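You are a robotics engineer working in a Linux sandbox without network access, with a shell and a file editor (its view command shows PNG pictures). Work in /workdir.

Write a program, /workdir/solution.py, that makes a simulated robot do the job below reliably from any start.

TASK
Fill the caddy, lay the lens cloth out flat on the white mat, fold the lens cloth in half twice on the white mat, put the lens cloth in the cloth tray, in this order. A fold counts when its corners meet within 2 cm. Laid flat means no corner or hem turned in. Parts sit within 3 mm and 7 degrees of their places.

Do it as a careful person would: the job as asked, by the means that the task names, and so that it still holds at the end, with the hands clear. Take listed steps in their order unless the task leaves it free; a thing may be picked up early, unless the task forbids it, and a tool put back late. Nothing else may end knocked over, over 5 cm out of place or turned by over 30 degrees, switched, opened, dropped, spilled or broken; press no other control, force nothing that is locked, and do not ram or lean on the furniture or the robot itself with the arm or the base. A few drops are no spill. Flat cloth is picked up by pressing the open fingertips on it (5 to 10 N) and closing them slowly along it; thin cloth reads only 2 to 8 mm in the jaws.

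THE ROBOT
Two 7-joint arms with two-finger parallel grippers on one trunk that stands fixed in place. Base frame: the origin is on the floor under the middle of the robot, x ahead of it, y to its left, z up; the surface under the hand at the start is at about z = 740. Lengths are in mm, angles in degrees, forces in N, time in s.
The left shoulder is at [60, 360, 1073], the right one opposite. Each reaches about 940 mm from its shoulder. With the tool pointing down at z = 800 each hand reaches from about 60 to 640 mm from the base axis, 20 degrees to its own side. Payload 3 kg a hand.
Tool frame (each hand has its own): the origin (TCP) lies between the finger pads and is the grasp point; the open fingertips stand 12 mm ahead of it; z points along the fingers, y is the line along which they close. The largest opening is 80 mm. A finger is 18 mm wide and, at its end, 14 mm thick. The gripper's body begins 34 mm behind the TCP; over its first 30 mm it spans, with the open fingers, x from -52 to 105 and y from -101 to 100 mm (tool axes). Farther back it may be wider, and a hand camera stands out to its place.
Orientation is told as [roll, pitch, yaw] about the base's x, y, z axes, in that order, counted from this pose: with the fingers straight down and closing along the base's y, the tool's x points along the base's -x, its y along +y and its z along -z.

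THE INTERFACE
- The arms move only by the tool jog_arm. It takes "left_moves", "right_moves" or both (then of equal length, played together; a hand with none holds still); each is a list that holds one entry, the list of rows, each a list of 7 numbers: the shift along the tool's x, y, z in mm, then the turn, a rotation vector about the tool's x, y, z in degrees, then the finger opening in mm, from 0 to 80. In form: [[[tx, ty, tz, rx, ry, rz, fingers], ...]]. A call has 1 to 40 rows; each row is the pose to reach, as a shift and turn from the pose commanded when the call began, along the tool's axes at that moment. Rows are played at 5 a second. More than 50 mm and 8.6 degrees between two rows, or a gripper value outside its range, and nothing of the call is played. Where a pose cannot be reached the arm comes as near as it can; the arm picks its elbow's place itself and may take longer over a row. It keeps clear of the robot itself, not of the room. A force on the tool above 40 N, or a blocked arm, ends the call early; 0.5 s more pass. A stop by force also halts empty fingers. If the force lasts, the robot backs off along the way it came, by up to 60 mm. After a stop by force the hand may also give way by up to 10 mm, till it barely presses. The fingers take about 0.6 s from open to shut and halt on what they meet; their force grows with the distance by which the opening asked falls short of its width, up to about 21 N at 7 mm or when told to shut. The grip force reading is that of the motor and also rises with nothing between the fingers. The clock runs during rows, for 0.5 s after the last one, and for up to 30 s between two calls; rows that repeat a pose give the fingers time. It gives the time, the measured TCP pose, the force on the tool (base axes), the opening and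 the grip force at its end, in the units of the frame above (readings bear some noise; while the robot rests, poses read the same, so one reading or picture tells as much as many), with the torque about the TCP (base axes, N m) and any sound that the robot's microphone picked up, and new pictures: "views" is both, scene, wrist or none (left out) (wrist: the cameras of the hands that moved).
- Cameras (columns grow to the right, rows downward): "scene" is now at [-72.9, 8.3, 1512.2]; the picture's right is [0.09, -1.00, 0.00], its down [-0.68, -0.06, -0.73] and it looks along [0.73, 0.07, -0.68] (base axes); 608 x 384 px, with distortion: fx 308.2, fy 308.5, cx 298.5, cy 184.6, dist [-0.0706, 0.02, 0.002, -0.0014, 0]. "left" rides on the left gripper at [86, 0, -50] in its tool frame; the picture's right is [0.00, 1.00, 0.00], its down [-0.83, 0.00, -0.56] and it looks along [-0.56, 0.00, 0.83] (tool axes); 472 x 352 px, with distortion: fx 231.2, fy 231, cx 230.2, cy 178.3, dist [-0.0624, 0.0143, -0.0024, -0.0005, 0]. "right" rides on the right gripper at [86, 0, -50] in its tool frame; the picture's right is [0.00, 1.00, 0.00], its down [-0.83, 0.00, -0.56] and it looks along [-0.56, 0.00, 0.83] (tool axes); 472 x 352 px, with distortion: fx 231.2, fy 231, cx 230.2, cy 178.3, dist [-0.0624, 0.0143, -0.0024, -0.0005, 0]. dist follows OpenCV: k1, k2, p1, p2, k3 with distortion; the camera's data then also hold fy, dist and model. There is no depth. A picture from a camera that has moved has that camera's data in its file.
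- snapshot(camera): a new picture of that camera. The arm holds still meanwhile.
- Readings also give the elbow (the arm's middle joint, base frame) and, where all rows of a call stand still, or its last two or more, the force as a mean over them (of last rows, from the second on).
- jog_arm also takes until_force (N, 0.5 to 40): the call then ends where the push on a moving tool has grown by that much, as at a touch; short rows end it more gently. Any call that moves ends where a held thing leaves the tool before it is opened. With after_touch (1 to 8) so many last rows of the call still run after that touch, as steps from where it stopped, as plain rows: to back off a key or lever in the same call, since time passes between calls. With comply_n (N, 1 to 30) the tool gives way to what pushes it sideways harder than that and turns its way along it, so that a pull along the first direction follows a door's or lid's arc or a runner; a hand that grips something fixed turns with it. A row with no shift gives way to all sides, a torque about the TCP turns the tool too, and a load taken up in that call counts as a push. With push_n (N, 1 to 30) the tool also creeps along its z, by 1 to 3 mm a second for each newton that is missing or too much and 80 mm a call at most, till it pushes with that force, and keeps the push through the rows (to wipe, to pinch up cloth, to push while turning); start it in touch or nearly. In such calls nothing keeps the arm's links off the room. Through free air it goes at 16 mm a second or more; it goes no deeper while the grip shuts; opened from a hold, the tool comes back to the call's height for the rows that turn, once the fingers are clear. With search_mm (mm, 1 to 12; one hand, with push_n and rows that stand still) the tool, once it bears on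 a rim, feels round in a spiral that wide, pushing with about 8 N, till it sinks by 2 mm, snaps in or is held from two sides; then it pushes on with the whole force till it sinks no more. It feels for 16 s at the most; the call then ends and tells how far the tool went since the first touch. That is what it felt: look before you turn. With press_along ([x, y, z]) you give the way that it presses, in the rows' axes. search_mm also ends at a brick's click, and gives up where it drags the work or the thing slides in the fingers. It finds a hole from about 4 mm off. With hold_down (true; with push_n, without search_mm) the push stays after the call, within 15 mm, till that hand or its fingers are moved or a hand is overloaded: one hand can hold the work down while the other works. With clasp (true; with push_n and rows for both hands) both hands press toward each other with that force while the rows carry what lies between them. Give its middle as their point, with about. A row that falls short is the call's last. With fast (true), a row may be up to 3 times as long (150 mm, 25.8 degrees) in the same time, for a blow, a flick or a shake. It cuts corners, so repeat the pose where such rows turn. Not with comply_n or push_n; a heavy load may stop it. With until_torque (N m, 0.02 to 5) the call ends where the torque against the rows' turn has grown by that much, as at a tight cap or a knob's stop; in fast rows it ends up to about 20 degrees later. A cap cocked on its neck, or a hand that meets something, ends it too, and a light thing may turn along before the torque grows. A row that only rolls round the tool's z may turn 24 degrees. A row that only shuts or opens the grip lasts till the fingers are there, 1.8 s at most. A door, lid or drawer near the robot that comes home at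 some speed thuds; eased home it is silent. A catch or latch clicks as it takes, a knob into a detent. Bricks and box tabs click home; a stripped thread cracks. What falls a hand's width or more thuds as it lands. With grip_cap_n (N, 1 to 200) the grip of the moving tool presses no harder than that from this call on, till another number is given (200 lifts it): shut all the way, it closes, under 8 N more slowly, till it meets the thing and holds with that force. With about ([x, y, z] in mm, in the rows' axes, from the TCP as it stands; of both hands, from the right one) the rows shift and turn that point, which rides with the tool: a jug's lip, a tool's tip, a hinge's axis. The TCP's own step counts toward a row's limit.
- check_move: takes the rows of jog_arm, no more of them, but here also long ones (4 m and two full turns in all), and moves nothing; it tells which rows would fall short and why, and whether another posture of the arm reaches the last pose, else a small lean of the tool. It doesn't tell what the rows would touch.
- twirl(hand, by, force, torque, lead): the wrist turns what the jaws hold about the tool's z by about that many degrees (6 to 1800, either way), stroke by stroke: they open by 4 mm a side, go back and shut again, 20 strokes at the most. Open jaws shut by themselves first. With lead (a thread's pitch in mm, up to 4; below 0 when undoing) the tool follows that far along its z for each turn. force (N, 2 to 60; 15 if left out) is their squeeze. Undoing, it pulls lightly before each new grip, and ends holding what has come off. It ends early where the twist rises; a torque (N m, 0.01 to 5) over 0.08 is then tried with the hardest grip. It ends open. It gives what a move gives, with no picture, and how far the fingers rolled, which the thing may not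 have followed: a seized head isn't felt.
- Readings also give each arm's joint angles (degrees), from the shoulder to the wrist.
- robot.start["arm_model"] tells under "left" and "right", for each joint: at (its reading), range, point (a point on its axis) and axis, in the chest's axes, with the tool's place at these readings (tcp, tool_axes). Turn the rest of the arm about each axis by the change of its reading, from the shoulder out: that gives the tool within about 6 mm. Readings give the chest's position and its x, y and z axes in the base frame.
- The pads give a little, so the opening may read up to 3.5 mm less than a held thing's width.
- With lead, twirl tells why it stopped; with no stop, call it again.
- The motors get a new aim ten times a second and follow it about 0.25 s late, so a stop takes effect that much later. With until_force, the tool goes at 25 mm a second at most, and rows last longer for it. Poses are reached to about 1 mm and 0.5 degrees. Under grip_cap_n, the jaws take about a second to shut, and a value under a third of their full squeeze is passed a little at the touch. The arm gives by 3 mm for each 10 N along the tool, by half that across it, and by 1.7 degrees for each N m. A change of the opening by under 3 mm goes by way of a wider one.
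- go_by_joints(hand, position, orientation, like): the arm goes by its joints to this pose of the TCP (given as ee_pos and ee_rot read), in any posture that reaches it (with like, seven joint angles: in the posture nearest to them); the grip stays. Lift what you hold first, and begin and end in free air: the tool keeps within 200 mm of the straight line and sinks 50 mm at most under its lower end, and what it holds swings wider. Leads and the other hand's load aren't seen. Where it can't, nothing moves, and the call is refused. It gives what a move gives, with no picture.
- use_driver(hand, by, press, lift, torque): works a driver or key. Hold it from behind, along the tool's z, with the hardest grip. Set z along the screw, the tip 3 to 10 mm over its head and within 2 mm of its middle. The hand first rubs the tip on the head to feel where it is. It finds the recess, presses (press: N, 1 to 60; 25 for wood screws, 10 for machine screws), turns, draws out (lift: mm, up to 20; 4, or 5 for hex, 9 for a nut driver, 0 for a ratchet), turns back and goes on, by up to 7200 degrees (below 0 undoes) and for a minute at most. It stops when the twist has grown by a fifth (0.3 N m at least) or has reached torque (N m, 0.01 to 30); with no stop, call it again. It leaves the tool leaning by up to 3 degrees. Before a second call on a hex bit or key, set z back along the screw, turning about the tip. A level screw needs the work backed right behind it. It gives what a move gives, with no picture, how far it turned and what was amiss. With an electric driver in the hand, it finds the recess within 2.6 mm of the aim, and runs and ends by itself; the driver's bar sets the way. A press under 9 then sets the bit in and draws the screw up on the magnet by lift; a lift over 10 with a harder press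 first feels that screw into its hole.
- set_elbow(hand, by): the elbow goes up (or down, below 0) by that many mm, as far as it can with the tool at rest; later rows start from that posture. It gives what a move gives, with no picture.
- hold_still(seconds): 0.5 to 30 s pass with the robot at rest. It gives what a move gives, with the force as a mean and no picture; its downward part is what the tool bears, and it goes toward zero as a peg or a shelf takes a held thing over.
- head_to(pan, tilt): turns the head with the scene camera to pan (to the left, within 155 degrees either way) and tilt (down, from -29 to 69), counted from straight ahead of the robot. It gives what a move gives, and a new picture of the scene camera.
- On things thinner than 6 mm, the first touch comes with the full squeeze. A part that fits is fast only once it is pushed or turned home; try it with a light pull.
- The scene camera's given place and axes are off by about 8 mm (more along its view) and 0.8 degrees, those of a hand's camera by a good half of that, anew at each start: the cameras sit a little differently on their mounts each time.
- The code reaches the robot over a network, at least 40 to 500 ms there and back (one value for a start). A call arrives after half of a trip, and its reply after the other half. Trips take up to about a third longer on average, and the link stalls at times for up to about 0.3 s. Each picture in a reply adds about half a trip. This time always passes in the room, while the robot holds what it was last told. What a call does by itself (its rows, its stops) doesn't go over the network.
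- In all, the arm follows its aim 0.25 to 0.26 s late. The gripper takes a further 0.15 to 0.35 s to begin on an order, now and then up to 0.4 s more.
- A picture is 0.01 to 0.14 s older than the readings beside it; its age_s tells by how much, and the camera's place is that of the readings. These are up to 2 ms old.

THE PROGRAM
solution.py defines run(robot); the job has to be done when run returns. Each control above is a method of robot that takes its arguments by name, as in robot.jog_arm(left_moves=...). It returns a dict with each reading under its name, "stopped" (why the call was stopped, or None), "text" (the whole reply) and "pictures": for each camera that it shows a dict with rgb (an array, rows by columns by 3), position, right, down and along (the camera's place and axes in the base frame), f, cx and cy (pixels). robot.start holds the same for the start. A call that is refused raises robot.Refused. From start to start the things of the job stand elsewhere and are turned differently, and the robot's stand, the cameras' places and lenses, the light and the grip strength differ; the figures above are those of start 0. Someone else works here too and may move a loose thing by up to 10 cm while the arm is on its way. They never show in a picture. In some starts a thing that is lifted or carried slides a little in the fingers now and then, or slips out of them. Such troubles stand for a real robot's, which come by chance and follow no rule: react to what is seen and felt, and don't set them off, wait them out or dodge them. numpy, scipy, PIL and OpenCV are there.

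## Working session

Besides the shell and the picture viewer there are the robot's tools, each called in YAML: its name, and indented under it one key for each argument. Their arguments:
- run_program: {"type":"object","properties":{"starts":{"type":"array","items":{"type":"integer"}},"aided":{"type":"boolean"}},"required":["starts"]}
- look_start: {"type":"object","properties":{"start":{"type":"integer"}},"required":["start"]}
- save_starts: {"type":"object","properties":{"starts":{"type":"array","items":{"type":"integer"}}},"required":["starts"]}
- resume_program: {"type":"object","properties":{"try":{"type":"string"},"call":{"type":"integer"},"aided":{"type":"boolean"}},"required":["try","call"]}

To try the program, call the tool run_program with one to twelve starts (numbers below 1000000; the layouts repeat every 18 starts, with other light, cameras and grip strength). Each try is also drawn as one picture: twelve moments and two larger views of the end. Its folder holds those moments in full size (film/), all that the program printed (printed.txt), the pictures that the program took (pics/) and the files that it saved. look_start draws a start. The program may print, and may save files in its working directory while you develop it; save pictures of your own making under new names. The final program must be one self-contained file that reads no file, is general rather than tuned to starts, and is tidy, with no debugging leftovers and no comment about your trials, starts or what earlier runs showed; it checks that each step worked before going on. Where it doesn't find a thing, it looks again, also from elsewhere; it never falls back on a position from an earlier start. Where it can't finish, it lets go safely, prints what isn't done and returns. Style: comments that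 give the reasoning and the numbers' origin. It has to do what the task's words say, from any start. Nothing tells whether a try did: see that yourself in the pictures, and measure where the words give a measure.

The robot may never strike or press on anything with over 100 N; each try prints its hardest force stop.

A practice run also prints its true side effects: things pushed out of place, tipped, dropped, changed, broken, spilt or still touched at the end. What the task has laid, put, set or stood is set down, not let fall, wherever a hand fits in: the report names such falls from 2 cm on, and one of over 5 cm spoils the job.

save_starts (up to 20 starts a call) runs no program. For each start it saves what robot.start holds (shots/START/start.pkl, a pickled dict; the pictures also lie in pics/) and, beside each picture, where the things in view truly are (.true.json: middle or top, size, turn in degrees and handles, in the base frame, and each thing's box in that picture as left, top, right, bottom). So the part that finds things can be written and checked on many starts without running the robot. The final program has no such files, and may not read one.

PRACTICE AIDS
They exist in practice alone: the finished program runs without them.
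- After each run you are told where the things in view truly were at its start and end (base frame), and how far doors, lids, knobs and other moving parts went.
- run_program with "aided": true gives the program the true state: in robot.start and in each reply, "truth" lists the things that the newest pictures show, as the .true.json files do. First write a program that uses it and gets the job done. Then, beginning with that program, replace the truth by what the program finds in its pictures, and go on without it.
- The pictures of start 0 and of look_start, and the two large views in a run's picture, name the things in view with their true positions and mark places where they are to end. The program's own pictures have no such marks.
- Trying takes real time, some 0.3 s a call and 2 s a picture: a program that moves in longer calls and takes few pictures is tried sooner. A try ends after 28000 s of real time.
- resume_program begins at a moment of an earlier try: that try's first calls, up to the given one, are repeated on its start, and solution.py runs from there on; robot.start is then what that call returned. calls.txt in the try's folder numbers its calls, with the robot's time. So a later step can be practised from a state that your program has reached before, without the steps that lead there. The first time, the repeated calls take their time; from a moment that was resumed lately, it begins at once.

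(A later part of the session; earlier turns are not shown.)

View /workdir/tmp/a.png

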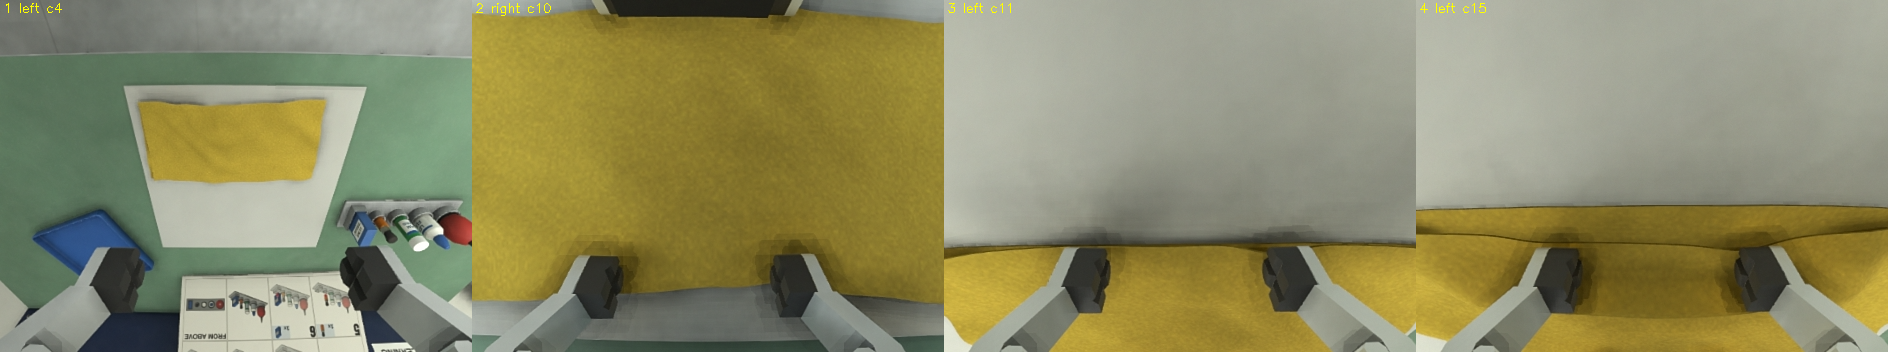

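```bash
cd /workdir; wc -l src/*.py; cat src/85_fold.py
```

```text
    43 src/00_head.py
   225 src/10_arms.py
   164 src/20_view.py
   145 src/30_mat.py
   312 src/40_parts.py
    66 src/50_bench.py
   478 src/60_caddy.py
   110 src/70_sheet.py
   433 src/80_cloth.py
   270 src/85_fold.py
    12 src/99_main.py
  2258 total



class Folding(Spreading):
    """Folds the flat cloth twice and puts it in the tray.

    For a fold both hands pinch the middle line and lift it, so that the halves hang side by side and their ends meet
    by their own weight. Then they are laid down together.
    """

    # For laying halves 140 long: how far the fingertips are short of their goal, how high, and how far they trail
    # the hand. Trailing fingers hold the crease as it is going to lie, which keeps the layers in line.
    LAYING = ((180, 156, 22), (180, 124, 22), (120, 91, 22), (25, 31, 8), (0, 8, 0))
    CREASE = 24.0       # the crease comes to lie this far beyond the fingertips

    def __init__(self, bench):
        super().__init__(bench)
        self.tray_hand = "right" if bench.tray.middle[1] < self.mat.middle[1] else "left"
        self.home = None                            # where the tray belongs, while it stands beside the mat
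        self.wall = -90 * SIDE[self.tray_hand]      # about the way that its wall on the mat's side faces

    def run(self):
        try:
            self.work()
        finally:
            self.put_down()
            self.return_tray()

    def work(self):
        """Goes on from how the cloth is seen to lie. A step that has spoilt it leads back to spreading."""
        stages = ((None, self.spread), (self.is_flat, self.fold_first), (self.is_halved, self.fold_second),
                  (self.is_quartered, self.stow), (self.is_stowed, None))
        stage, near = 0, Shape(self.bench.first_views[0])
        near = near.middle if near.found else self.place
        for _ in range(50):
            try:
                shape = self.find(near)
                near = shape.middle
                stage = next((s for s in (stage + 1, stage) if s and stages[s][0](shape)), 0)
                if stages[stage][1] is None:
                    return
                near = stages[stage][1](shape)
            except Mishap:
                near = self.place if self.holding else near
                self.put_down()
        raise Trouble("the cloth would not lie as it should")

    def on_mat(self, shape):
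        return self.mat.beyond(shape.rim).max() < 1

    def is_flat(self, shape):
        return (self.on_mat(shape) and shape.is_oblong(272, 292, 0.94) and shape.blunt() < 22
                and abs(shape.turn - self.mat.turn) < 8 and shape.middle[0] < self.place[0] + 20)

    def is_halved(self, shape):
        return self.on_mat(shape) and shape.is_oblong((130, 268), (154, 292), 0.9) and abs(shape.turn) < 12

    def is_quartered(self, shape):
        return self.on_mat(shape) and shape.is_oblong(130, 158, 0.85) and abs(shape.turn) < 20

    def is_stowed(self, shape):
        return self.bench.tray.beyond(shape.rim).max() < 8 and shape.is_oblong(120, 172, 0.78)

    # ---- folding

    def laying(self, takes, middle, turn, end, way):
        """The stations from the pinch at middle to the end of the laying; the cloth is set square on the way."""
        pivot = lifted(middle, CLOTH_TOP)
        return [{h: shifted(tipped(spun(p, middle, self.mat.turn - turn), pivot, way, trail),
                            *(end - middle - back * way), height) for h, p in takes.items()}
                for back, height, trail in self.LAYING]

    def lay_ridge(self, stations, way):
        """Lifts the pinched line and lays it. The hands move on as they open, which tips the crease over flat."""
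        self.lift(HANDS, 50, step=15)
        self.together({h: shifted(self.arms.aim[h], z=115) for h in HANDS}, step=20, rest=2)
        self.together(stations[0], step=25, turn=4, rest=3)
        self.together(*stations[1:], step=20, turn=4, rest=1)
        self.holding = set()
        steps = ((0, 10), (0, 20), (8, 30), (18, 40), (28, 50), (38, 50), (45, 50), (45, 50))
        self.arms.play({h: [(shifted(p, *(on * way)), opening) for on, opening in steps] for h, p in stations[-1].items()})
        self.lift(HANDS, 100, step=30)

    def fold_first(self, shape):
        """Folds along the line across the table, by a pinch 22 inside either side hem."""
        spans = {h: shape.span(heading(shape.turn), SIDE[h] * (shape.size[1] / 2 - 22)) for h in HANDS}
        middle = shape.at(np.mean(list(spans.values())), 0)
        ends = shape.span(heading(shape.turn + 90))
        takes = {h: self.touching(h, middle + (hem - 22 * SIDE[h]) * heading(shape.turn + 90), [shape.turn - 90 * SIDE[h]])
                 for h, hem in zip(("right", "left"), ends)}
        self.pinch(takes, opening=62)
        # The crease goes 12 inside the mat's near edge, for the far hand's reach in the second fold.
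        way = -heading(self.mat.turn)
        end = np.array([self.mat.middle[0] - self.mat.side / 2 + 12 + self.CREASE, self.place[1]])
        self.lay_ridge(self.laying(takes, middle, shape.turn, end, way), way)
        return end + [CLOTH_SIDE / 4 - self.CREASE, 0]

    def fold_second(self, shape):
        """Folds the strip along the line ahead."""
        way = heading(self.mat.turn + 90) * SIDE[self.tray_hand]        # the crease is to face the tray
        middle = shape.at(0, shape.span(heading(shape.turn + 90)).mean())
        # The half that comes to lie below goes the long way round the bend at the fingertips, and gets 5 more.
        takes = self.pinch_strip(shape, middle - 2.5 * way)
        # Ending 15 past the mat's middle, the hems touch down just on the mat.
        for on in sorted(range(-35, 130, 10), key=lambda on: abs(on - 15)):
            end = np.array([middle[0], self.mat.middle[1]]) + on * way
            stations = self.laying(takes, middle, shape.turn, end, way)
            if all(self.fits(h, p) and self.fits(h, shifted(p, *(45 * way))) for s in stations for h, p in s.items()):
                break
        self.lay_ridge(stations, way)
        return end + (self.CREASE - CLOTH_SIDE / 4) * way

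    def pinch_strip(self, shape, middle):
        """Takes both layers of the strip into each hand, and gives the hands' poses.

        Fingertips move only the layer that they touch. So one hand pinches on the very crease, where the layers are
        one, and lightly, since the mat would hold the lower layer back. At the other end the upper hem is slid back
        and the lower one pinched. The upper layer then rides into the jaws, lying snugly on that ridge.
        """
        arms, far, near = self.arms, self.near_hand, OTHER[self.near_hand]
        ahead = heading(shape.turn)
        crease, hem = shape.span(ahead, (middle - shape.middle) @ left_of(ahead))

        def at(hand, x, lean):
            return on_edge(middle + x * ahead, CLOTH_TOP, shape.turn - 180 * SIDE[hand], lean * ahead)

        # The near hand leans back by 38, camera up, to leave room for the other's palm.
        self.come_down({near: at(near, crease + 6, 38), far: at(far, hem - 9, 2)}, 62, short=5)
        # The crease and the hems are wavy, so each hand takes its aim from close by.
        crease -= layer_edges(self.bench.look(near), middle + crease * ahead, -ahead)[0].min()
        for tries_left in (3, 2, 1, 0):
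            lower, upper = hem + layer_edges(self.bench.look(far), middle + hem * ahead, ahead)
            bare = min(lower - upper)
            if bare > 17 or not tries_left:
                break
            self.press(far, at(far, upper.min() - 9, 2), 7, (bare - 24) * ahead)
            self.lift([far], 8)
        # Leaning by 11, the far fingertips touch with one edge, and their last 2 mm stand over the upper hem.
        takes = {near: at(near, crease + 5, 38), far: at(far, min(upper.max() + 16, lower.min() - 2), -11)}
        self.press(near, takes[near], 2)
        self.press(far, takes[far], 6)
        self.close_slowly(HANDS, [*range(58, 23, -4), 24, 24, 16, 8, 0, 0, 0])
        # 4 mm more between the hands draw the ridge straight.
        apart = {near: -2 * ahead, far: 2 * ahead}
        self.together({h: shifted(arms.aim[h], *apart[h], 6) for h in HANDS})
        return {h: shifted(takes[h], *apart[h]) for h in HANDS}

    def square_corners(self, shape):
        """Pats the four open corners together: the fingertips slide over the mat and push in what stands out."""
        hand = self.near_hand
        outs = heading(shape.turn - 90 * SIDE[self.tray_hand]), heading(shape.turn)
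        near_corner = shape.rim[np.linalg.norm(shape.rim - shape.corner(unit(sum(outs))), axis=1) < 40]
        corner = sum((near_corner @ out).max() * out for out in outs)
        for out, across in (outs, outs[::-1]):
            # The fingers overhang by 10 degrees, so that the hems can't ride up them.
            yaw = wrap(azimuth(-out) + 90 * SIDE[hand]) - 90 * SIDE[hand]
            start = on_edge(corner + 10 * out - 14 * across, MAT_TOP, yaw, 10 * out)
            self.come_down({hand: start}, 6, short=4)
            self.press(hand, start, 3, -(10 + PAT) * out)
            self.lift([hand], 30, 10 * out)

    # ---- to the tray

    TRAIL = 100.0       # the towed cloth turns like a trailer whose axle is this far behind the grip
    BITE = 10.0         # the fingers close this far behind the corner's tip

    def stow(self, shape):
        """Draws the cloth low over the table into the tray, by the corner where both creases meet. All layers are one
        there; any other grip shifts them, and hanging from one hand the cloth would lose its shape.

        That corner ends up at the tray's far side, which is out of reach where the tray stands. So the tray is first
        slid up beside the mat, with its diagonal along the way that the cloth comes.
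        """
        hand = self.tray_hand
        tray = self.find_tray(self.bench.tray.middle)
        self.home = self.home or tray
        # 8 clear of the mat, and whole on the table.
        station = self.mat.middle + [-80, SIDE[hand] * ((self.mat.side + TRAY_SIDE * 2 ** 0.5) / 2 + 8)]
        self.slide_tray(station, azimuth(self.closed_corner(shape)[0] - station) + 45 * SIDE[hand])
        tray, shape = self.bench.tray, self.find(shape.middle)
        if not self.is_quartered(shape):
            return shape.middle
        grip, facing = self.closed_corner(shape)
        self.come_down({hand: on_edge(grip, MAT_TOP + 3, facing - 180 * SIDE[hand], (0, 0))}, 76, short=0)
        # Without pressing: the fingers push both creases inward, and the corner rises between them.
        self.arms.play({hand: [(self.arms.aim[hand], w) for w in [*range(72, 0, -4), 0, 0, 0]]})
        self.holding.add(hand)
        self.check()
        entry = tray.turn + 45 + 90 * round((azimuth(tray.middle - grip) - tray.turn - 45) / 90)
        end = tray.middle + (dist(grip, shape.middle) + 3) * heading(entry)
        self.carry({hand: self.towing(grip, facing, end, entry)}, step=20, turn=6, rest=1)
        self.holding = set()
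        self.arms.play({hand: [(self.arms.aim[hand], w) for w in (8, 16, 24, 32, 40, 40)]})
        self.lift([hand], 80)
        return tray.middle

    def closed_corner(self, shape):
        """Where to grip it, and the way that it points."""
        facing = shape.turn + 135 * SIDE[self.tray_hand]
        return shape.corner(heading(facing)) - self.BITE * heading(facing), facing

    def towing(self, grip, facing, end, entry):
        """Poses along a curve. The hand turns just as the cloth does: a twist would fan the layers out."""
        t = np.linspace(0, 1, 60)[:, None]
        points = grip, grip + 20 * heading(facing), end - 0.6 * dist(grip, end) * heading(entry), end
        curve = sum(k * (1 - t) ** (3 - i) * t ** i * p for i, (k, p) in enumerate(zip((1, 3, 3, 1), points)))
        gone = np.r_[0, np.cumsum(np.linalg.norm(np.diff(curve, axis=0), axis=1))]
        way, axle = [], grip - self.TRAIL * heading(facing)
        for s in np.linspace(0, gone[-1], int(gone[-1] / 14) + 2)[1:]:
            xy = np.array([np.interp(s, gone, c) for c in curve.T])
            axle = xy - self.TRAIL * unit(xy - axle)
            # The corner passes 25 over the rim, and comes down once the cloth's middle is in.
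            z = np.interp(gone[-1] - s, (0, 10, 70, 230, 290), TRAY_RIM + np.array([-10, -6, 25, 25, 0]))
            yaw = facing + wrap(azimuth(xy - axle) - facing) - 180 * SIDE[self.tray_hand]
            way.append(on_edge(xy, min(z, MAT_TOP + 6 + s / 2), yaw, (0, 0)))
        return way

    def find_tray(self, near):
        """The tray is loose, so it is looked for anew each time."""
        for offset in ((0, 0), (-100, 120), (-100, -120)):
            xy = near + offset
            for _ in range(2):
                view = self.view_from_above(self.tray_hand, xy)
                rough = find_tray([view])
                if rough is None:
                    break
                xy, tray = rough.middle, fit_tray(view, rough)
                if tray is not None:
                    self.bench.tray = tray
                    return tray
        raise Trouble("the cloth tray was not found")

    def slide_tray(self, middle, facing):
        """Slides the tray by its wall on the mat's side, till that wall faces this way."""
        arms, hand, side = self.arms, self.tray_hand, SIDE[self.tray_hand]
        for _ in range(3):
            tray = self.bench.tray
            now = self.wall + wrap(tray.turn - self.wall, 90)
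            if dist(tray.middle, middle) < 15 and abs(now - facing) < 6:
                return

            # Near the wall's end, for the reach, and high enough to clear a cloth on the floor.
            def holds(at, facing, lean):
                along = facing - 90 * side
                xy = at + (TRAY_SIDE / 2 - 1.5) * heading(facing) + 40 * heading(along)
                return on_edge(xy, TRAY_RIM - 10, along, -lean * heading(along))

            lean = next((lean for lean in range(0, 39, 2) if all(spare_reach(hand, holds(*place, lean)) > 8
                                                                 for place in ((tray.middle, now), (middle, facing)))), None)
            if lean is None:
                raise Trouble("the cloth tray is out of reach")
            self.come_down({hand: holds(tray.middle, now, lean)}, 20, short=0)
            arms.grip({hand: 0})
            if arms.width(hand) >= self.EMPTY:
                arms.go(hand, *[shifted(holds(tray.middle + share * (middle - tray.middle), now + share * (facing - now),
                                              lean), z=1) for share in np.linspace(0, 1, 12)], step=20, turn=5, rest=1)
                self.wall = facing
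            arms.grip({hand: 16}, rows=2)
            self.lift([hand], 60)
            self.find_tray(middle)
        raise Trouble("the cloth tray would not slide")

    def return_tray(self):
        if self.home is not None:
            side = SIDE[self.tray_hand]
            self.slide_tray(self.home.middle, wrap(self.home.turn, 90) - 90 * side)
            self.home = None


PAT = 16
```

```bash
cd /workdir; cat src/80_cloth.py
```

```text
# --------------------------------------------------------------------------------- handling the cloth

class Mishap(Exception):
    """A try that has come to nothing. The cloth is put down and taken as it then lies."""


class Slip(Mishap):
    """A hand that should hold the cloth is empty."""


class Handling:
    """The moves that all work on the cloth is made of."""

    EMPTY = 1.15        # shut jaws read up to 1.0, with cloth between them 1.5 or more
    HOVER = 900.0       # at this height the hand passes over the filled caddy

    def __init__(self, bench):
        self.bench, self.arms, self.mat = bench, bench.arms, bench.mat
        self.holding = set()
        # The flat cloth's place: 15 inside the mat's near edge for the reach, and 12 inside the side that is away
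        # from the caddy.
        room = (self.mat.side - CLOTH_SIDE) / 2
        caddy_side = np.sign(bench.obstacles[:, 1].mean() - self.mat.middle[1])
        self.place = self.mat.middle + [15 - room, caddy_side * (12 - room)]
        self.near_hand = "left" if self.mat.middle[1] > 0 else "right"      # the one on the mat's side

    # ---- poses

    def fits(self, hand, p):
        """Whether the arm reaches the pose with room between the hand and the table, and the caddy."""
        return (spare_reach(hand, p) >= 6 and palm_height(p) >= MAT_TOP + 6 and yaw_room(hand, p) >= -10
                and all(hand_gap(p, 60, self.bench.obstacles, part) >= 8 for part in (BODY, BRACKET)))

    def touching(self, hand, xy, yaws, z=CLOTH_TOP):
        """The most upright pose with both fingertips on the cloth at xy; None if there is none. It leans only about
        the line along which the fingers close, so that they press alike."""
        for lean, yaw in itertools.product(range(0, 39, 2), yaws):
            p = on_edge(xy, z, yaw, lean * heading(yaw) * np.sign(heading(yaw) @ outward(hand, xy)))
            if self.fits(hand, p):
                return p
        return None

    def far_yaws(self, hand, xy):
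        """Camera outside, for work near by; else with the camera turned up, which lets the hand lean farthest."""
        return [-90 * SIDE[hand]] + [azimuth(outward(hand, xy)) - a * SIDE[hand] for a in (180, 160, 195, 140)]

    def facing(self, middle, gap, z, tilt=0.0):
        """Poses gap apart across the table, with each camera on the outside, where there is room for it."""
        return {h: within_reach(h, pose(middle + np.array([0, SIDE[h] * gap / 2]), z, -90 * SIDE[h],
                                        (0, -tilt * SIDE[h]))) for h in HANDS}

    def raised(self, hand, z=HOVER):
        return at_height(self.arms.aim[hand], max(self.arms.aim[hand][2], z))

    # ---- moves

    def carry(self, ways, **options):
        """Plays a move that has to run to its end, with the cloth still in the hands that hold it."""
        self.check(self.arms.move(ways, **options))
        goals = {h: way[-1][0] if isinstance(way[-1], tuple) else way[-1] for h, way in ways.items()}
        if any(dist(self.arms.aim[h][:3], goal[:3]) > 80 for h, goal in goals.items()):
            raise Mishap("an arm fell short")

    def together(self, *stations, **options):
        self.carry({h: [s[h] for s in stations] for h in stations[0]}, **options)

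    def check(self, done=True):
        empty = {h for h in self.holding if self.arms.width(h) < self.EMPTY}
        self.holding -= empty
        if empty:
            raise Slip("the cloth is not in the fingers")
        if not done:
            raise Mishap(self.arms.reply["stopped"])

    def make_way(self, hand, xy):
        """Where the other hand waits while this one works at xy; nothing if it holds the cloth."""
        other = OTHER[hand]
        if other in self.holding:
            return {}
        return {other: pose((460, np.clip(xy[1] * SIDE[other] + 400, 150, 800) * SIDE[other]), 1030, -20 * SIDE[other])}

    def travel(self, goals, openings, slack=45.0):
        """Takes the hands up and over to these poses. Hands that have worked side by side part before they turn."""
        apart = 110 * (dist(*(self.arms.aim[h][:3] for h in HANDS)) < 300)
        self.together({h: self.raised(h) for h in goals}, {h: shifted(self.raised(h), y=apart * SIDE[h]) for h in goals},
                      {h: (p, openings.get(h, 80)) for h, p in goals.items()}, rest=2)
        for hand in goals:
            self.arms.set_posture(hand, slack if hand in openings else 50)

    def come_down(self, poses, opening, short=7.0):
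        """Brings the hands to just above these poses. Two hands take up their stance apart and then close in."""
        if any(p is None for p in poses.values()):
            raise Mishap("the cloth is out of reach")
        apart = 110 * (len(poses) - 1)
        stance = {h: shifted(at_height(p, self.HOVER + 30), y=apart * SIDE[h]) for h, p in poses.items()}
        self.travel({**self.make_way(*next(iter(poses.items()))), **stance}, dict.fromkeys(poses, opening),
                    15 if apart else 45)
        self.together({h: at_height(p, self.HOVER) for h, p in poses.items()},
                      {h: shifted(p, z=short + 33) for h, p in poses.items()}, rest=1)
        # What earlier pushes have left between aim and readings is taken out before the last stretch.
        self.arms.sync(poses)
        self.together({h: shifted(p, z=short) for h, p in poses.items()}, step=20, rest=1)
        self.arms.sync(poses)
        if any(dist(self.arms.aim[h][:3], p[:3] + [0, 0, short]) > 8 for h, p in poses.items()):
            raise Mishap("the hands did not get to their places")

    def lift(self, hands, height, way=(0.0, 0.0), step=20.0):
        self.together({h: shifted(self.arms.aim[h], *way, height) for h in hands}, step=step, rest=1)
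        self.arms.sync(hands)

    def press(self, hand, p, force, slide=(0.0, 0.0)):
        """From close above, presses the fingertips straight down at this pose, and slides them on."""
        arms = self.arms
        arms.go(hand, shifted(p, z=5), step=10, turn=5, rest=1)
        shares = [0] * 6 + [*np.linspace(0, 1, 7)[1:], 1] * any(slide)
        self.check(arms.play({hand: [(shifted(arms.aim[hand], *np.multiply(share, slide)), arms.opening[hand])
                                     for share in shares]}, push_n=force, press_along=(-axes(p)[2]).tolist()))

    def pinch(self, takes, opening=60.0, force=7.5):
        """Presses the open fingertips on the cloth and closes them slowly along it; with an opening under 44 it
        would not rise between them."""
        self.come_down(takes, opening)
        self.close_slowly(takes, [opening] * 6 + [*np.arange(opening - 4, 0, -4), 0, 0, 0], push_n=force)

    def close_slowly(self, hands, openings, **options):
        arms = self.arms
        # Thin cloth gliding into the jaws can read as a thing that has left them, which ends the call.
        for _ in range(4):
            done = arms.play({h: [(arms.aim[h], w) for w in openings] for h in hands}, **options)
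            if done or "left the tool" not in arms.reply["stopped"]:
                break
            openings = [w for w in openings if w <= max(max(arms.width(h) for h in hands), 0) + 2]
        self.holding |= set(hands)
        self.check(done)

    def release(self, hands):
        self.holding -= set(hands)
        self.arms.grip({h: 48 for h in hands}, rows=2)
        self.lift(hands, 110, step=30)

    def put_down(self):
        """After a mishap: lays what a hand still holds on the mat, and raises the open hands."""
        arms = self.arms
        holders = [h for h in HANDS if arms.width(h) >= self.EMPTY and h in self.holding]
        holder = holders[0] if holders and max(arms.aim[h][2] for h in holders) > MAT_TOP + 60 else None
        self.holding = set()
        free = [h for h in HANDS if h != holder]
        arms.grip({h: max(arms.opening[h], 48) for h in free}, rows=2)
        arms.move({h: [self.raised(h), shifted(self.raised(h), y=120 * SIDE[h])] for h in free}, step=30, rest=1)
        arms.sync(HANDS)
        if holder:
            self.bench.park(*free)
            arms.set_posture(holder, 70)
            way = [within_reach(holder, pose(self.place + [x, 0], z, -90 * SIDE[holder]))
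                   for x, z in ((20, max(arms.aim[holder][2], 1000)), (20, 900), (-50, MAT_TOP + 45))]
            arms.go(holder, *way, step=30)
            arms.grip({holder: 70}, rows=2)
            arms.go(holder, self.raised(holder), step=30)

    # ---- looking

    def view_from_above(self, hand, xy, yaw=0.0):
        """The camera stands 340 over the table, and the whole flat cloth shows clear of the fingers."""
        over = within_reach(hand, pose(xy - 90 * heading(yaw), 1030, yaw))
        self.travel({**self.make_way(hand, xy), hand: over}, {hand: 80})
        return self.bench.look(hand)

    def find(self, near):
        """The cloth's outline from straight above. If it is not near that place, the head and the hands look round."""
        def places():
            yield near
            self.bench.park(*HANDS)
            from_head = Shape(self.bench.look("scene"))
            if from_head.found:
                yield from_head.middle
            yield from (self.mat.middle + [-60, aside] for aside in (0, -300, 300, -550))

        for xy in places():
            for _ in range(3):
                shape = Shape(self.view_from_above("right" if xy[1] < 0 else "left", xy))
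                if not shape.found or shape.whole and dist(shape.middle, xy) < 90:
                    break
                xy = shape.middle - [25 * (not shape.whole), 0]
            if shape.found:
                return shape
        raise Trouble("the lens cloth was not found")


class Spreading(Handling):
    """Lays the cloth out flat.

    The lowest point of a hanging cloth is a corner, and the lowest point under that one is the opposite corner. Held
    by both, the cloth is laid down as a triangle, whose tip is a neighbour of either. Hung from two neighbours it
    opens out.

    When it is laid down, the hem that trails comes to lie flat and the one that is held does not. So it is laid
    toward the robot, taken neatly by the far hem, laid away, and taken neatly by the near hem. Laid toward the robot
    once more, that hem is tucked under, and it rolls out when the cloth is drawn away along the mat.
    """

    FAR, NEAR = 1, -1
    FLAP = 56.0                         # a hem is pinched this far in, so that 26 of it hang below the fingertips
    DROP = CLOTH_SIDE - FLAP - 18       # and the rest of the cloth this far below the TCP

    def __init__(self, bench):
        super().__init__(bench)
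        self.trailed = None     # the hem that has just been laid flat
        self.layings = 0        # since the cloth was last taken up as a heap

    def spread(self, shape):
        """One step toward a flat cloth, chosen by how it lies. Gives where it lies then."""
        trailed, self.trailed = self.trailed, None
        self.layings += 1
        if self.layings <= 5:
            if trailed == self.FAR and (takes := self.hem_grips(shape, self.FAR)):
                return self.lay_away(self.take_hem(takes, self.FAR))
            # Where much of the cloth is hidden, what looks like a hem may be a fold.
            if (trailed == self.NEAR or shape.share > 0.8) and (takes := self.hem_grips(shape, self.NEAR)):
                near = self.lay_toward(self.take_hem(takes, self.NEAR), self.DROP)
                return self.draw_out(near) if trailed == self.NEAR or shape.blunt() < 22 else near
        self.layings = 0
        return self.lay_toward(self.hold_neighbours(self.hold_diagonal(self.gather(shape))) - 4, CLOTH_SIDE - 25)

    def gather(self, shape):
        """Takes hold of the cloth where it is broad, away from the table's edge and from the tray's wall, which
        the fingers would take along. Gives the hand."""
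        scores = (np.minimum(shape.depth[shape.mask], 30) + np.minimum(shape.points[:, 0], 700) / 50
                  + np.minimum(abs(self.bench.tray.beyond(shape.points)), 60))
        for xy in shape.points[np.argsort(-scores)[::25][:60]]:
            hand = "right" if xy[1] < 60 else "left"
            take = self.touching(hand, xy, self.far_yaws(hand, xy), CLOTH_TOP + 4)
            if take is not None:
                self.pinch({hand: take}, opening=64, force=5)
                self.lift([hand], 80, step=15)
                return hand
        raise Trouble("the lens cloth is out of reach")

    def take_lowest(self, holder):
        """The other hand takes the lowest point from the side; both end level with each other."""
        arms, hand = self.arms, OTHER[holder]
        # Between the shoulders, but over the mat, should the cloth slip.
        spot = np.array([self.mat.middle[0] - 90, np.clip(0, self.mat.middle[1] - 120, self.mat.middle[1] + 20)])
        top = self.facing(spot, 0, 1230, 15)[holder]

        def aside(point, back):
            # With the fingers nearly level, the palm stays clear of the cloth above the tip.
            return pose(point[:2] + [0, back * SIDE[hand]], point[2], -90 * SIDE[hand], (0, -80 * SIDE[hand]))

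        def find_tip(*views):
            found = hanging_tip([*views, self.bench.look("scene")], top)
            if found is None or not self.fits(hand, aside(found[1], 60)):
                raise Mishap("the hanging cloth's tip was not seen")
            return found[1]

        arms.set_posture(hand, 35)
        self.carry({holder: [within_reach(holder, at_height(arms.aim[holder], 1170)), top],
                    hand: [(self.raised(hand, 1030), 80), aside(lifted(spot, 1010), 210)]}, rest=4)
        for h in HANDS:
            arms.set_posture(h, 70)
        # The head sees how far the tip is from the hand, the hand's camera the rest: from afar, then close up.
        afar = self.bench.look(hand)
        grip = find_tip(afar)
        # Outlines tell least about how far away the tip is, so a hand that misses it tries deeper and shallower.
        for deeper in (4, 22, -12, 40):
            self.carry({hand: [(aside(grip + [0, 0, 10], 110), 80)]}, step=30, rest=3)
            grip = find_tip(afar, self.bench.look(hand))
            self.carry({hand: [aside(grip, 60), aside(grip, -deeper)]}, step=25, rest=1)
            arms.grip({hand: 0}, rows=2)
            if arms.width(hand) >= self.EMPTY:
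                break
        self.holding.add(hand)
        self.check()
        # On an arc, so that the hands keep their distance.
        gap = np.clip(dist(top[:3], grip) - 25, 170, 320)
        ends = self.facing(spot, gap, 1120, 20)
        vias = {h: (arms.aim[h] + ends[h]) / 2 for h in HANDS}
        between = vias[hand][:3] - vias[holder][:3]
        wider = unit(between) * (gap - np.linalg.norm(between)) / 2
        self.together({hand: shifted(vias[hand], *wider), holder: shifted(vias[holder], *-wider)}, ends, step=35)

    def drop_end(self, hand):
        self.holding.discard(hand)
        self.arms.grip({hand: 80}, rows=2)
        self.carry({hand: [shifted(self.arms.aim[hand], y=110 * SIDE[hand], z=20)]})

    def stretch(self, most):
        """Draws the hands apart till the cloth between them is taut, and gives their distance then."""
        left, right = (self.arms.aim[h] for h in HANDS)
        step = unit(left[:3] - right[:3]) * (most - dist(left[:3], right[:3])) / 2
        taut = not self.arms.move({"left": [shifted(left, *step)], "right": [shifted(right, *-step)]},
                                  step=2.5, until_force=2.5)
        self.check()
        return dist(*(self.arms.aim[h][:3] for h in HANDS)) if taut else np.inf

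    def hold_diagonal(self, holder):
        """Gives the distance between the grips: near opposite corners they are 355 to 380 apart, else under 325."""
        at_corner = False
        for _ in range(5):
            try:
                self.take_lowest(holder)
                if at_corner and 335 < (gap := self.stretch(410)) < np.inf:
                    return gap
                holder, at_corner = OTHER[holder], True
            except Slip:
                # As long as one hand has the cloth, the other can try again.
                if not self.holding:
                    raise
                at_corner |= holder not in self.holding
                holder, = self.holding
            self.drop_end(OTHER[holder])
        raise Mishap("no two opposite corners were found")

    def hold_neighbours(self, gap):
        """From the diagonal hold: lays the triangle, and one hand changes over to the upper layer's tip."""
        hand, holder = self.near_hand, OTHER[self.near_hand]
        middle = np.array([self.mat.middle[0] - 140, np.clip(0, self.place[1] - 80, self.place[1] + 80)])
        self.lay(gap - 6, 208, middle, 8)
        self.release([hand])
        shape = Shape(self.view_from_above(hand, middle + [90, 20 * SIDE[hand]], -80 * SIDE[hand]))
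        if shape.share < 0.3:
            raise Mishap("the cloth does not lie as a triangle")
        tip = shape.rim[shape.rim[:, 0] > shape.rim[:, 0].max() - 5].mean(0)
        to_free, to_held = (unit(middle + [0, SIDE[h] * gap / 2] - tip) for h in (hand, holder))
        take = self.touching(hand, tip + 52 * to_free + 30 * to_held, [azimuth(to_held)])
        self.pinch({hand: take})
        self.lift([hand], 30, 20 * to_held)
        self.together(self.facing(middle + [60, 40 * SIDE[holder]], 200, 900, 15),
                      self.facing(middle + [40, 0], 200, 1090, 15), step=30, rest=1)
        self.arms.sync(HANDS)
        gap = self.stretch(300)
        if gap == np.inf:
            raise Mishap("the hands do not hold one hem")
        return gap

    def hem_grips(self, shape, which):
        """Pinches along the far or the near hem, 18 from the sides, where both fingertips are wholly on the cloth.
        None if that hem is not seen to lie across the table at its full length, or is out of reach."""
        hem = shape.hem(which)
        if hem is None:
            return None
        left, right, out = hem
        across = unit(left - right)
        spots = {h: corner - self.FLAP * out - 18 * SIDE[h] * across for h, corner in zip(HANDS, (left, right))}
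        # A side that runs inward from its corner is followed by up to 20.
        for h, spot in spots.items():
            tips = [spot + step * out for step in (-36, 36)]
            inset = next((d for d in range(0, 21, 4) if all(shape.margin(tip - d * SIDE[h] * across) >= 11 for tip in tips)), None)
            if inset is None:
                return None
            spots[h] = spot - inset * SIDE[h] * across
        takes = {h: self.touching(h, spot, [azimuth(across) - 90 - 90 * SIDE[h]]) for h, spot in spots.items()}
        return takes if all(p is not None for p in takes.values()) else None

    def take_hem(self, takes, which):
        """Lifts the cloth by a hem and draws that taut. Gives the distance between the grips."""
        self.pinch(takes)
        gap = dist(*(p[:2] + TIP * axes(p)[:2, 2] for p in takes.values()))
        self.lift(HANDS, 80, (-40 * which, 0))
        self.together(self.facing(self.place - [60, 0], gap - 6, 1020), step=35, rest=1)
        return min(self.stretch(gap + 30) - 4, gap + 30)

    def lay(self, gap, depth, end, tilt=0.0):
        """Lays the cloth, which hangs depth low, while drawing it toward the robot till the hands are at end. Its
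        lower edge has to meet the mat at a flat angle and trail a good way, or it would be turned under."""
        stations = ((depth + 45, depth + 40), (depth + 45, depth + 8), (depth - 15, depth - 25), (25, 50), (0, 24))
        self.together(*[self.facing(end + [x, 0], gap, MAT_TOP + z, tilt) for x, z in stations], step=30, rest=1)

    def lay_toward(self, gap, depth):
        """The hands end 20 short of the mat, which leaves the edge of a tucked hem on it, where it can't snag."""
        end = np.array([self.mat.middle[0] - self.mat.side / 2 - 20, self.place[1]])
        self.lay(gap, depth, end)
        self.release(HANDS)
        self.trailed = self.FAR
        return end + [100, 0]

    def lay_away(self, gap):
        """The near hem touches down just on the mat; the hands go on as far as they can."""
        start = np.array([self.mat.middle[0] - self.mat.side / 2 + 5, self.place[1]])

        def station(x, z):
            return self.facing(start + [x, 0], gap, MAT_TOP + z)

        end = next((x for x in range(220, 150, -5) if all(self.fits(*pair) for pair in station(x, 45).items())), 150)
        self.together(station(0, self.DROP + 45), rest=3)
        self.together(station(0, self.DROP + 8), station(50, self.DROP - 22), station(end - 10, 105), station(end, 45),
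                      step=30, rest=1)
        self.release(HANDS)
        self.trailed = self.NEAR
        return start + [110, 0]

    def draw_out(self, near):
        """Draws the cloth as far away as the hand reaches, by the middle of its far hem."""
        shape, hand = self.find(near), self.near_hand
        if (hem := shape.hem(self.FAR)) is None:
            return shape.middle
        left, right, out = hem
        aside = ((left + right) / 2 - shape.middle) @ left_of(out)
        start = shape.middle + aside * left_of(out) + (shape.span(out, aside)[1] - 22) * out
        for farther in range(60, -1, -5):
            end = self.place + [CLOTH_SIDE / 2 - 16 + farther, 0]
            if (last := self.touching(hand, end, [self.mat.turn, self.mat.turn - 180 * SIDE[hand]])) is not None:
                self.slide({hand: (spun(shifted(last, *(start - end)), start, azimuth(out) - self.mat.turn), last)}, 78)
                self.trailed = self.NEAR
                return self.draw_home(self.place + [farther, 0])
        raise Mishap("the cloth's place is out of reach")

    def draw_home(self, near):
        """Draws the cloth back to its place by both near corners, which also smooths it."""
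        shape = self.find(near)
        if (hem := shape.hem(self.NEAR)) is None or shape.share < 0.8:
            return shape.middle
        left, right, out = hem
        ways = {}
        for hand, corner in zip(HANDS, (left, right)):
            # Both fingertips of a hand lie just inside the corner.
            inside = np.array([28, -14 * SIDE[hand]])
            places = (corner + turned(inside, azimuth(-out)),
                      self.place + turned(inside + CLOTH_SIDE / 2 * np.array([-1, SIDE[hand]]), self.mat.turn))
            ways[hand] = [on_edge(xy, CLOTH_TOP, turn - 90 * SIDE[hand], (0, 0))
                          for xy, turn in zip(places, (azimuth(-out), self.mat.turn))]
        if all(self.fits(hand, way[0]) for hand, way in ways.items()):
            self.slide(ways, 16)
        return self.place

    def slide(self, ways, opening):
        """Presses the fingertips on the cloth at each hand's first pose, and draws it along to the last."""
        self.come_down({h: first for h, (first, _) in ways.items()}, opening, short=5)
        first, last = next(iter(ways.values()))
        shares = [0] * 5 + list(np.linspace(0, 1, int(dist(first[:2], last[:2]) / 9) + 3)[1:]) + [1]
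        self.check(self.arms.play({h: [(self.arms.aim[h] + share * (b - a), opening) for share in shares]
                                   for h, (a, b) in ways.items()}, push_n=6, press_along=(-axes(first)[2]).tolist()))
        self.lift(ways, 60, step=25)
```

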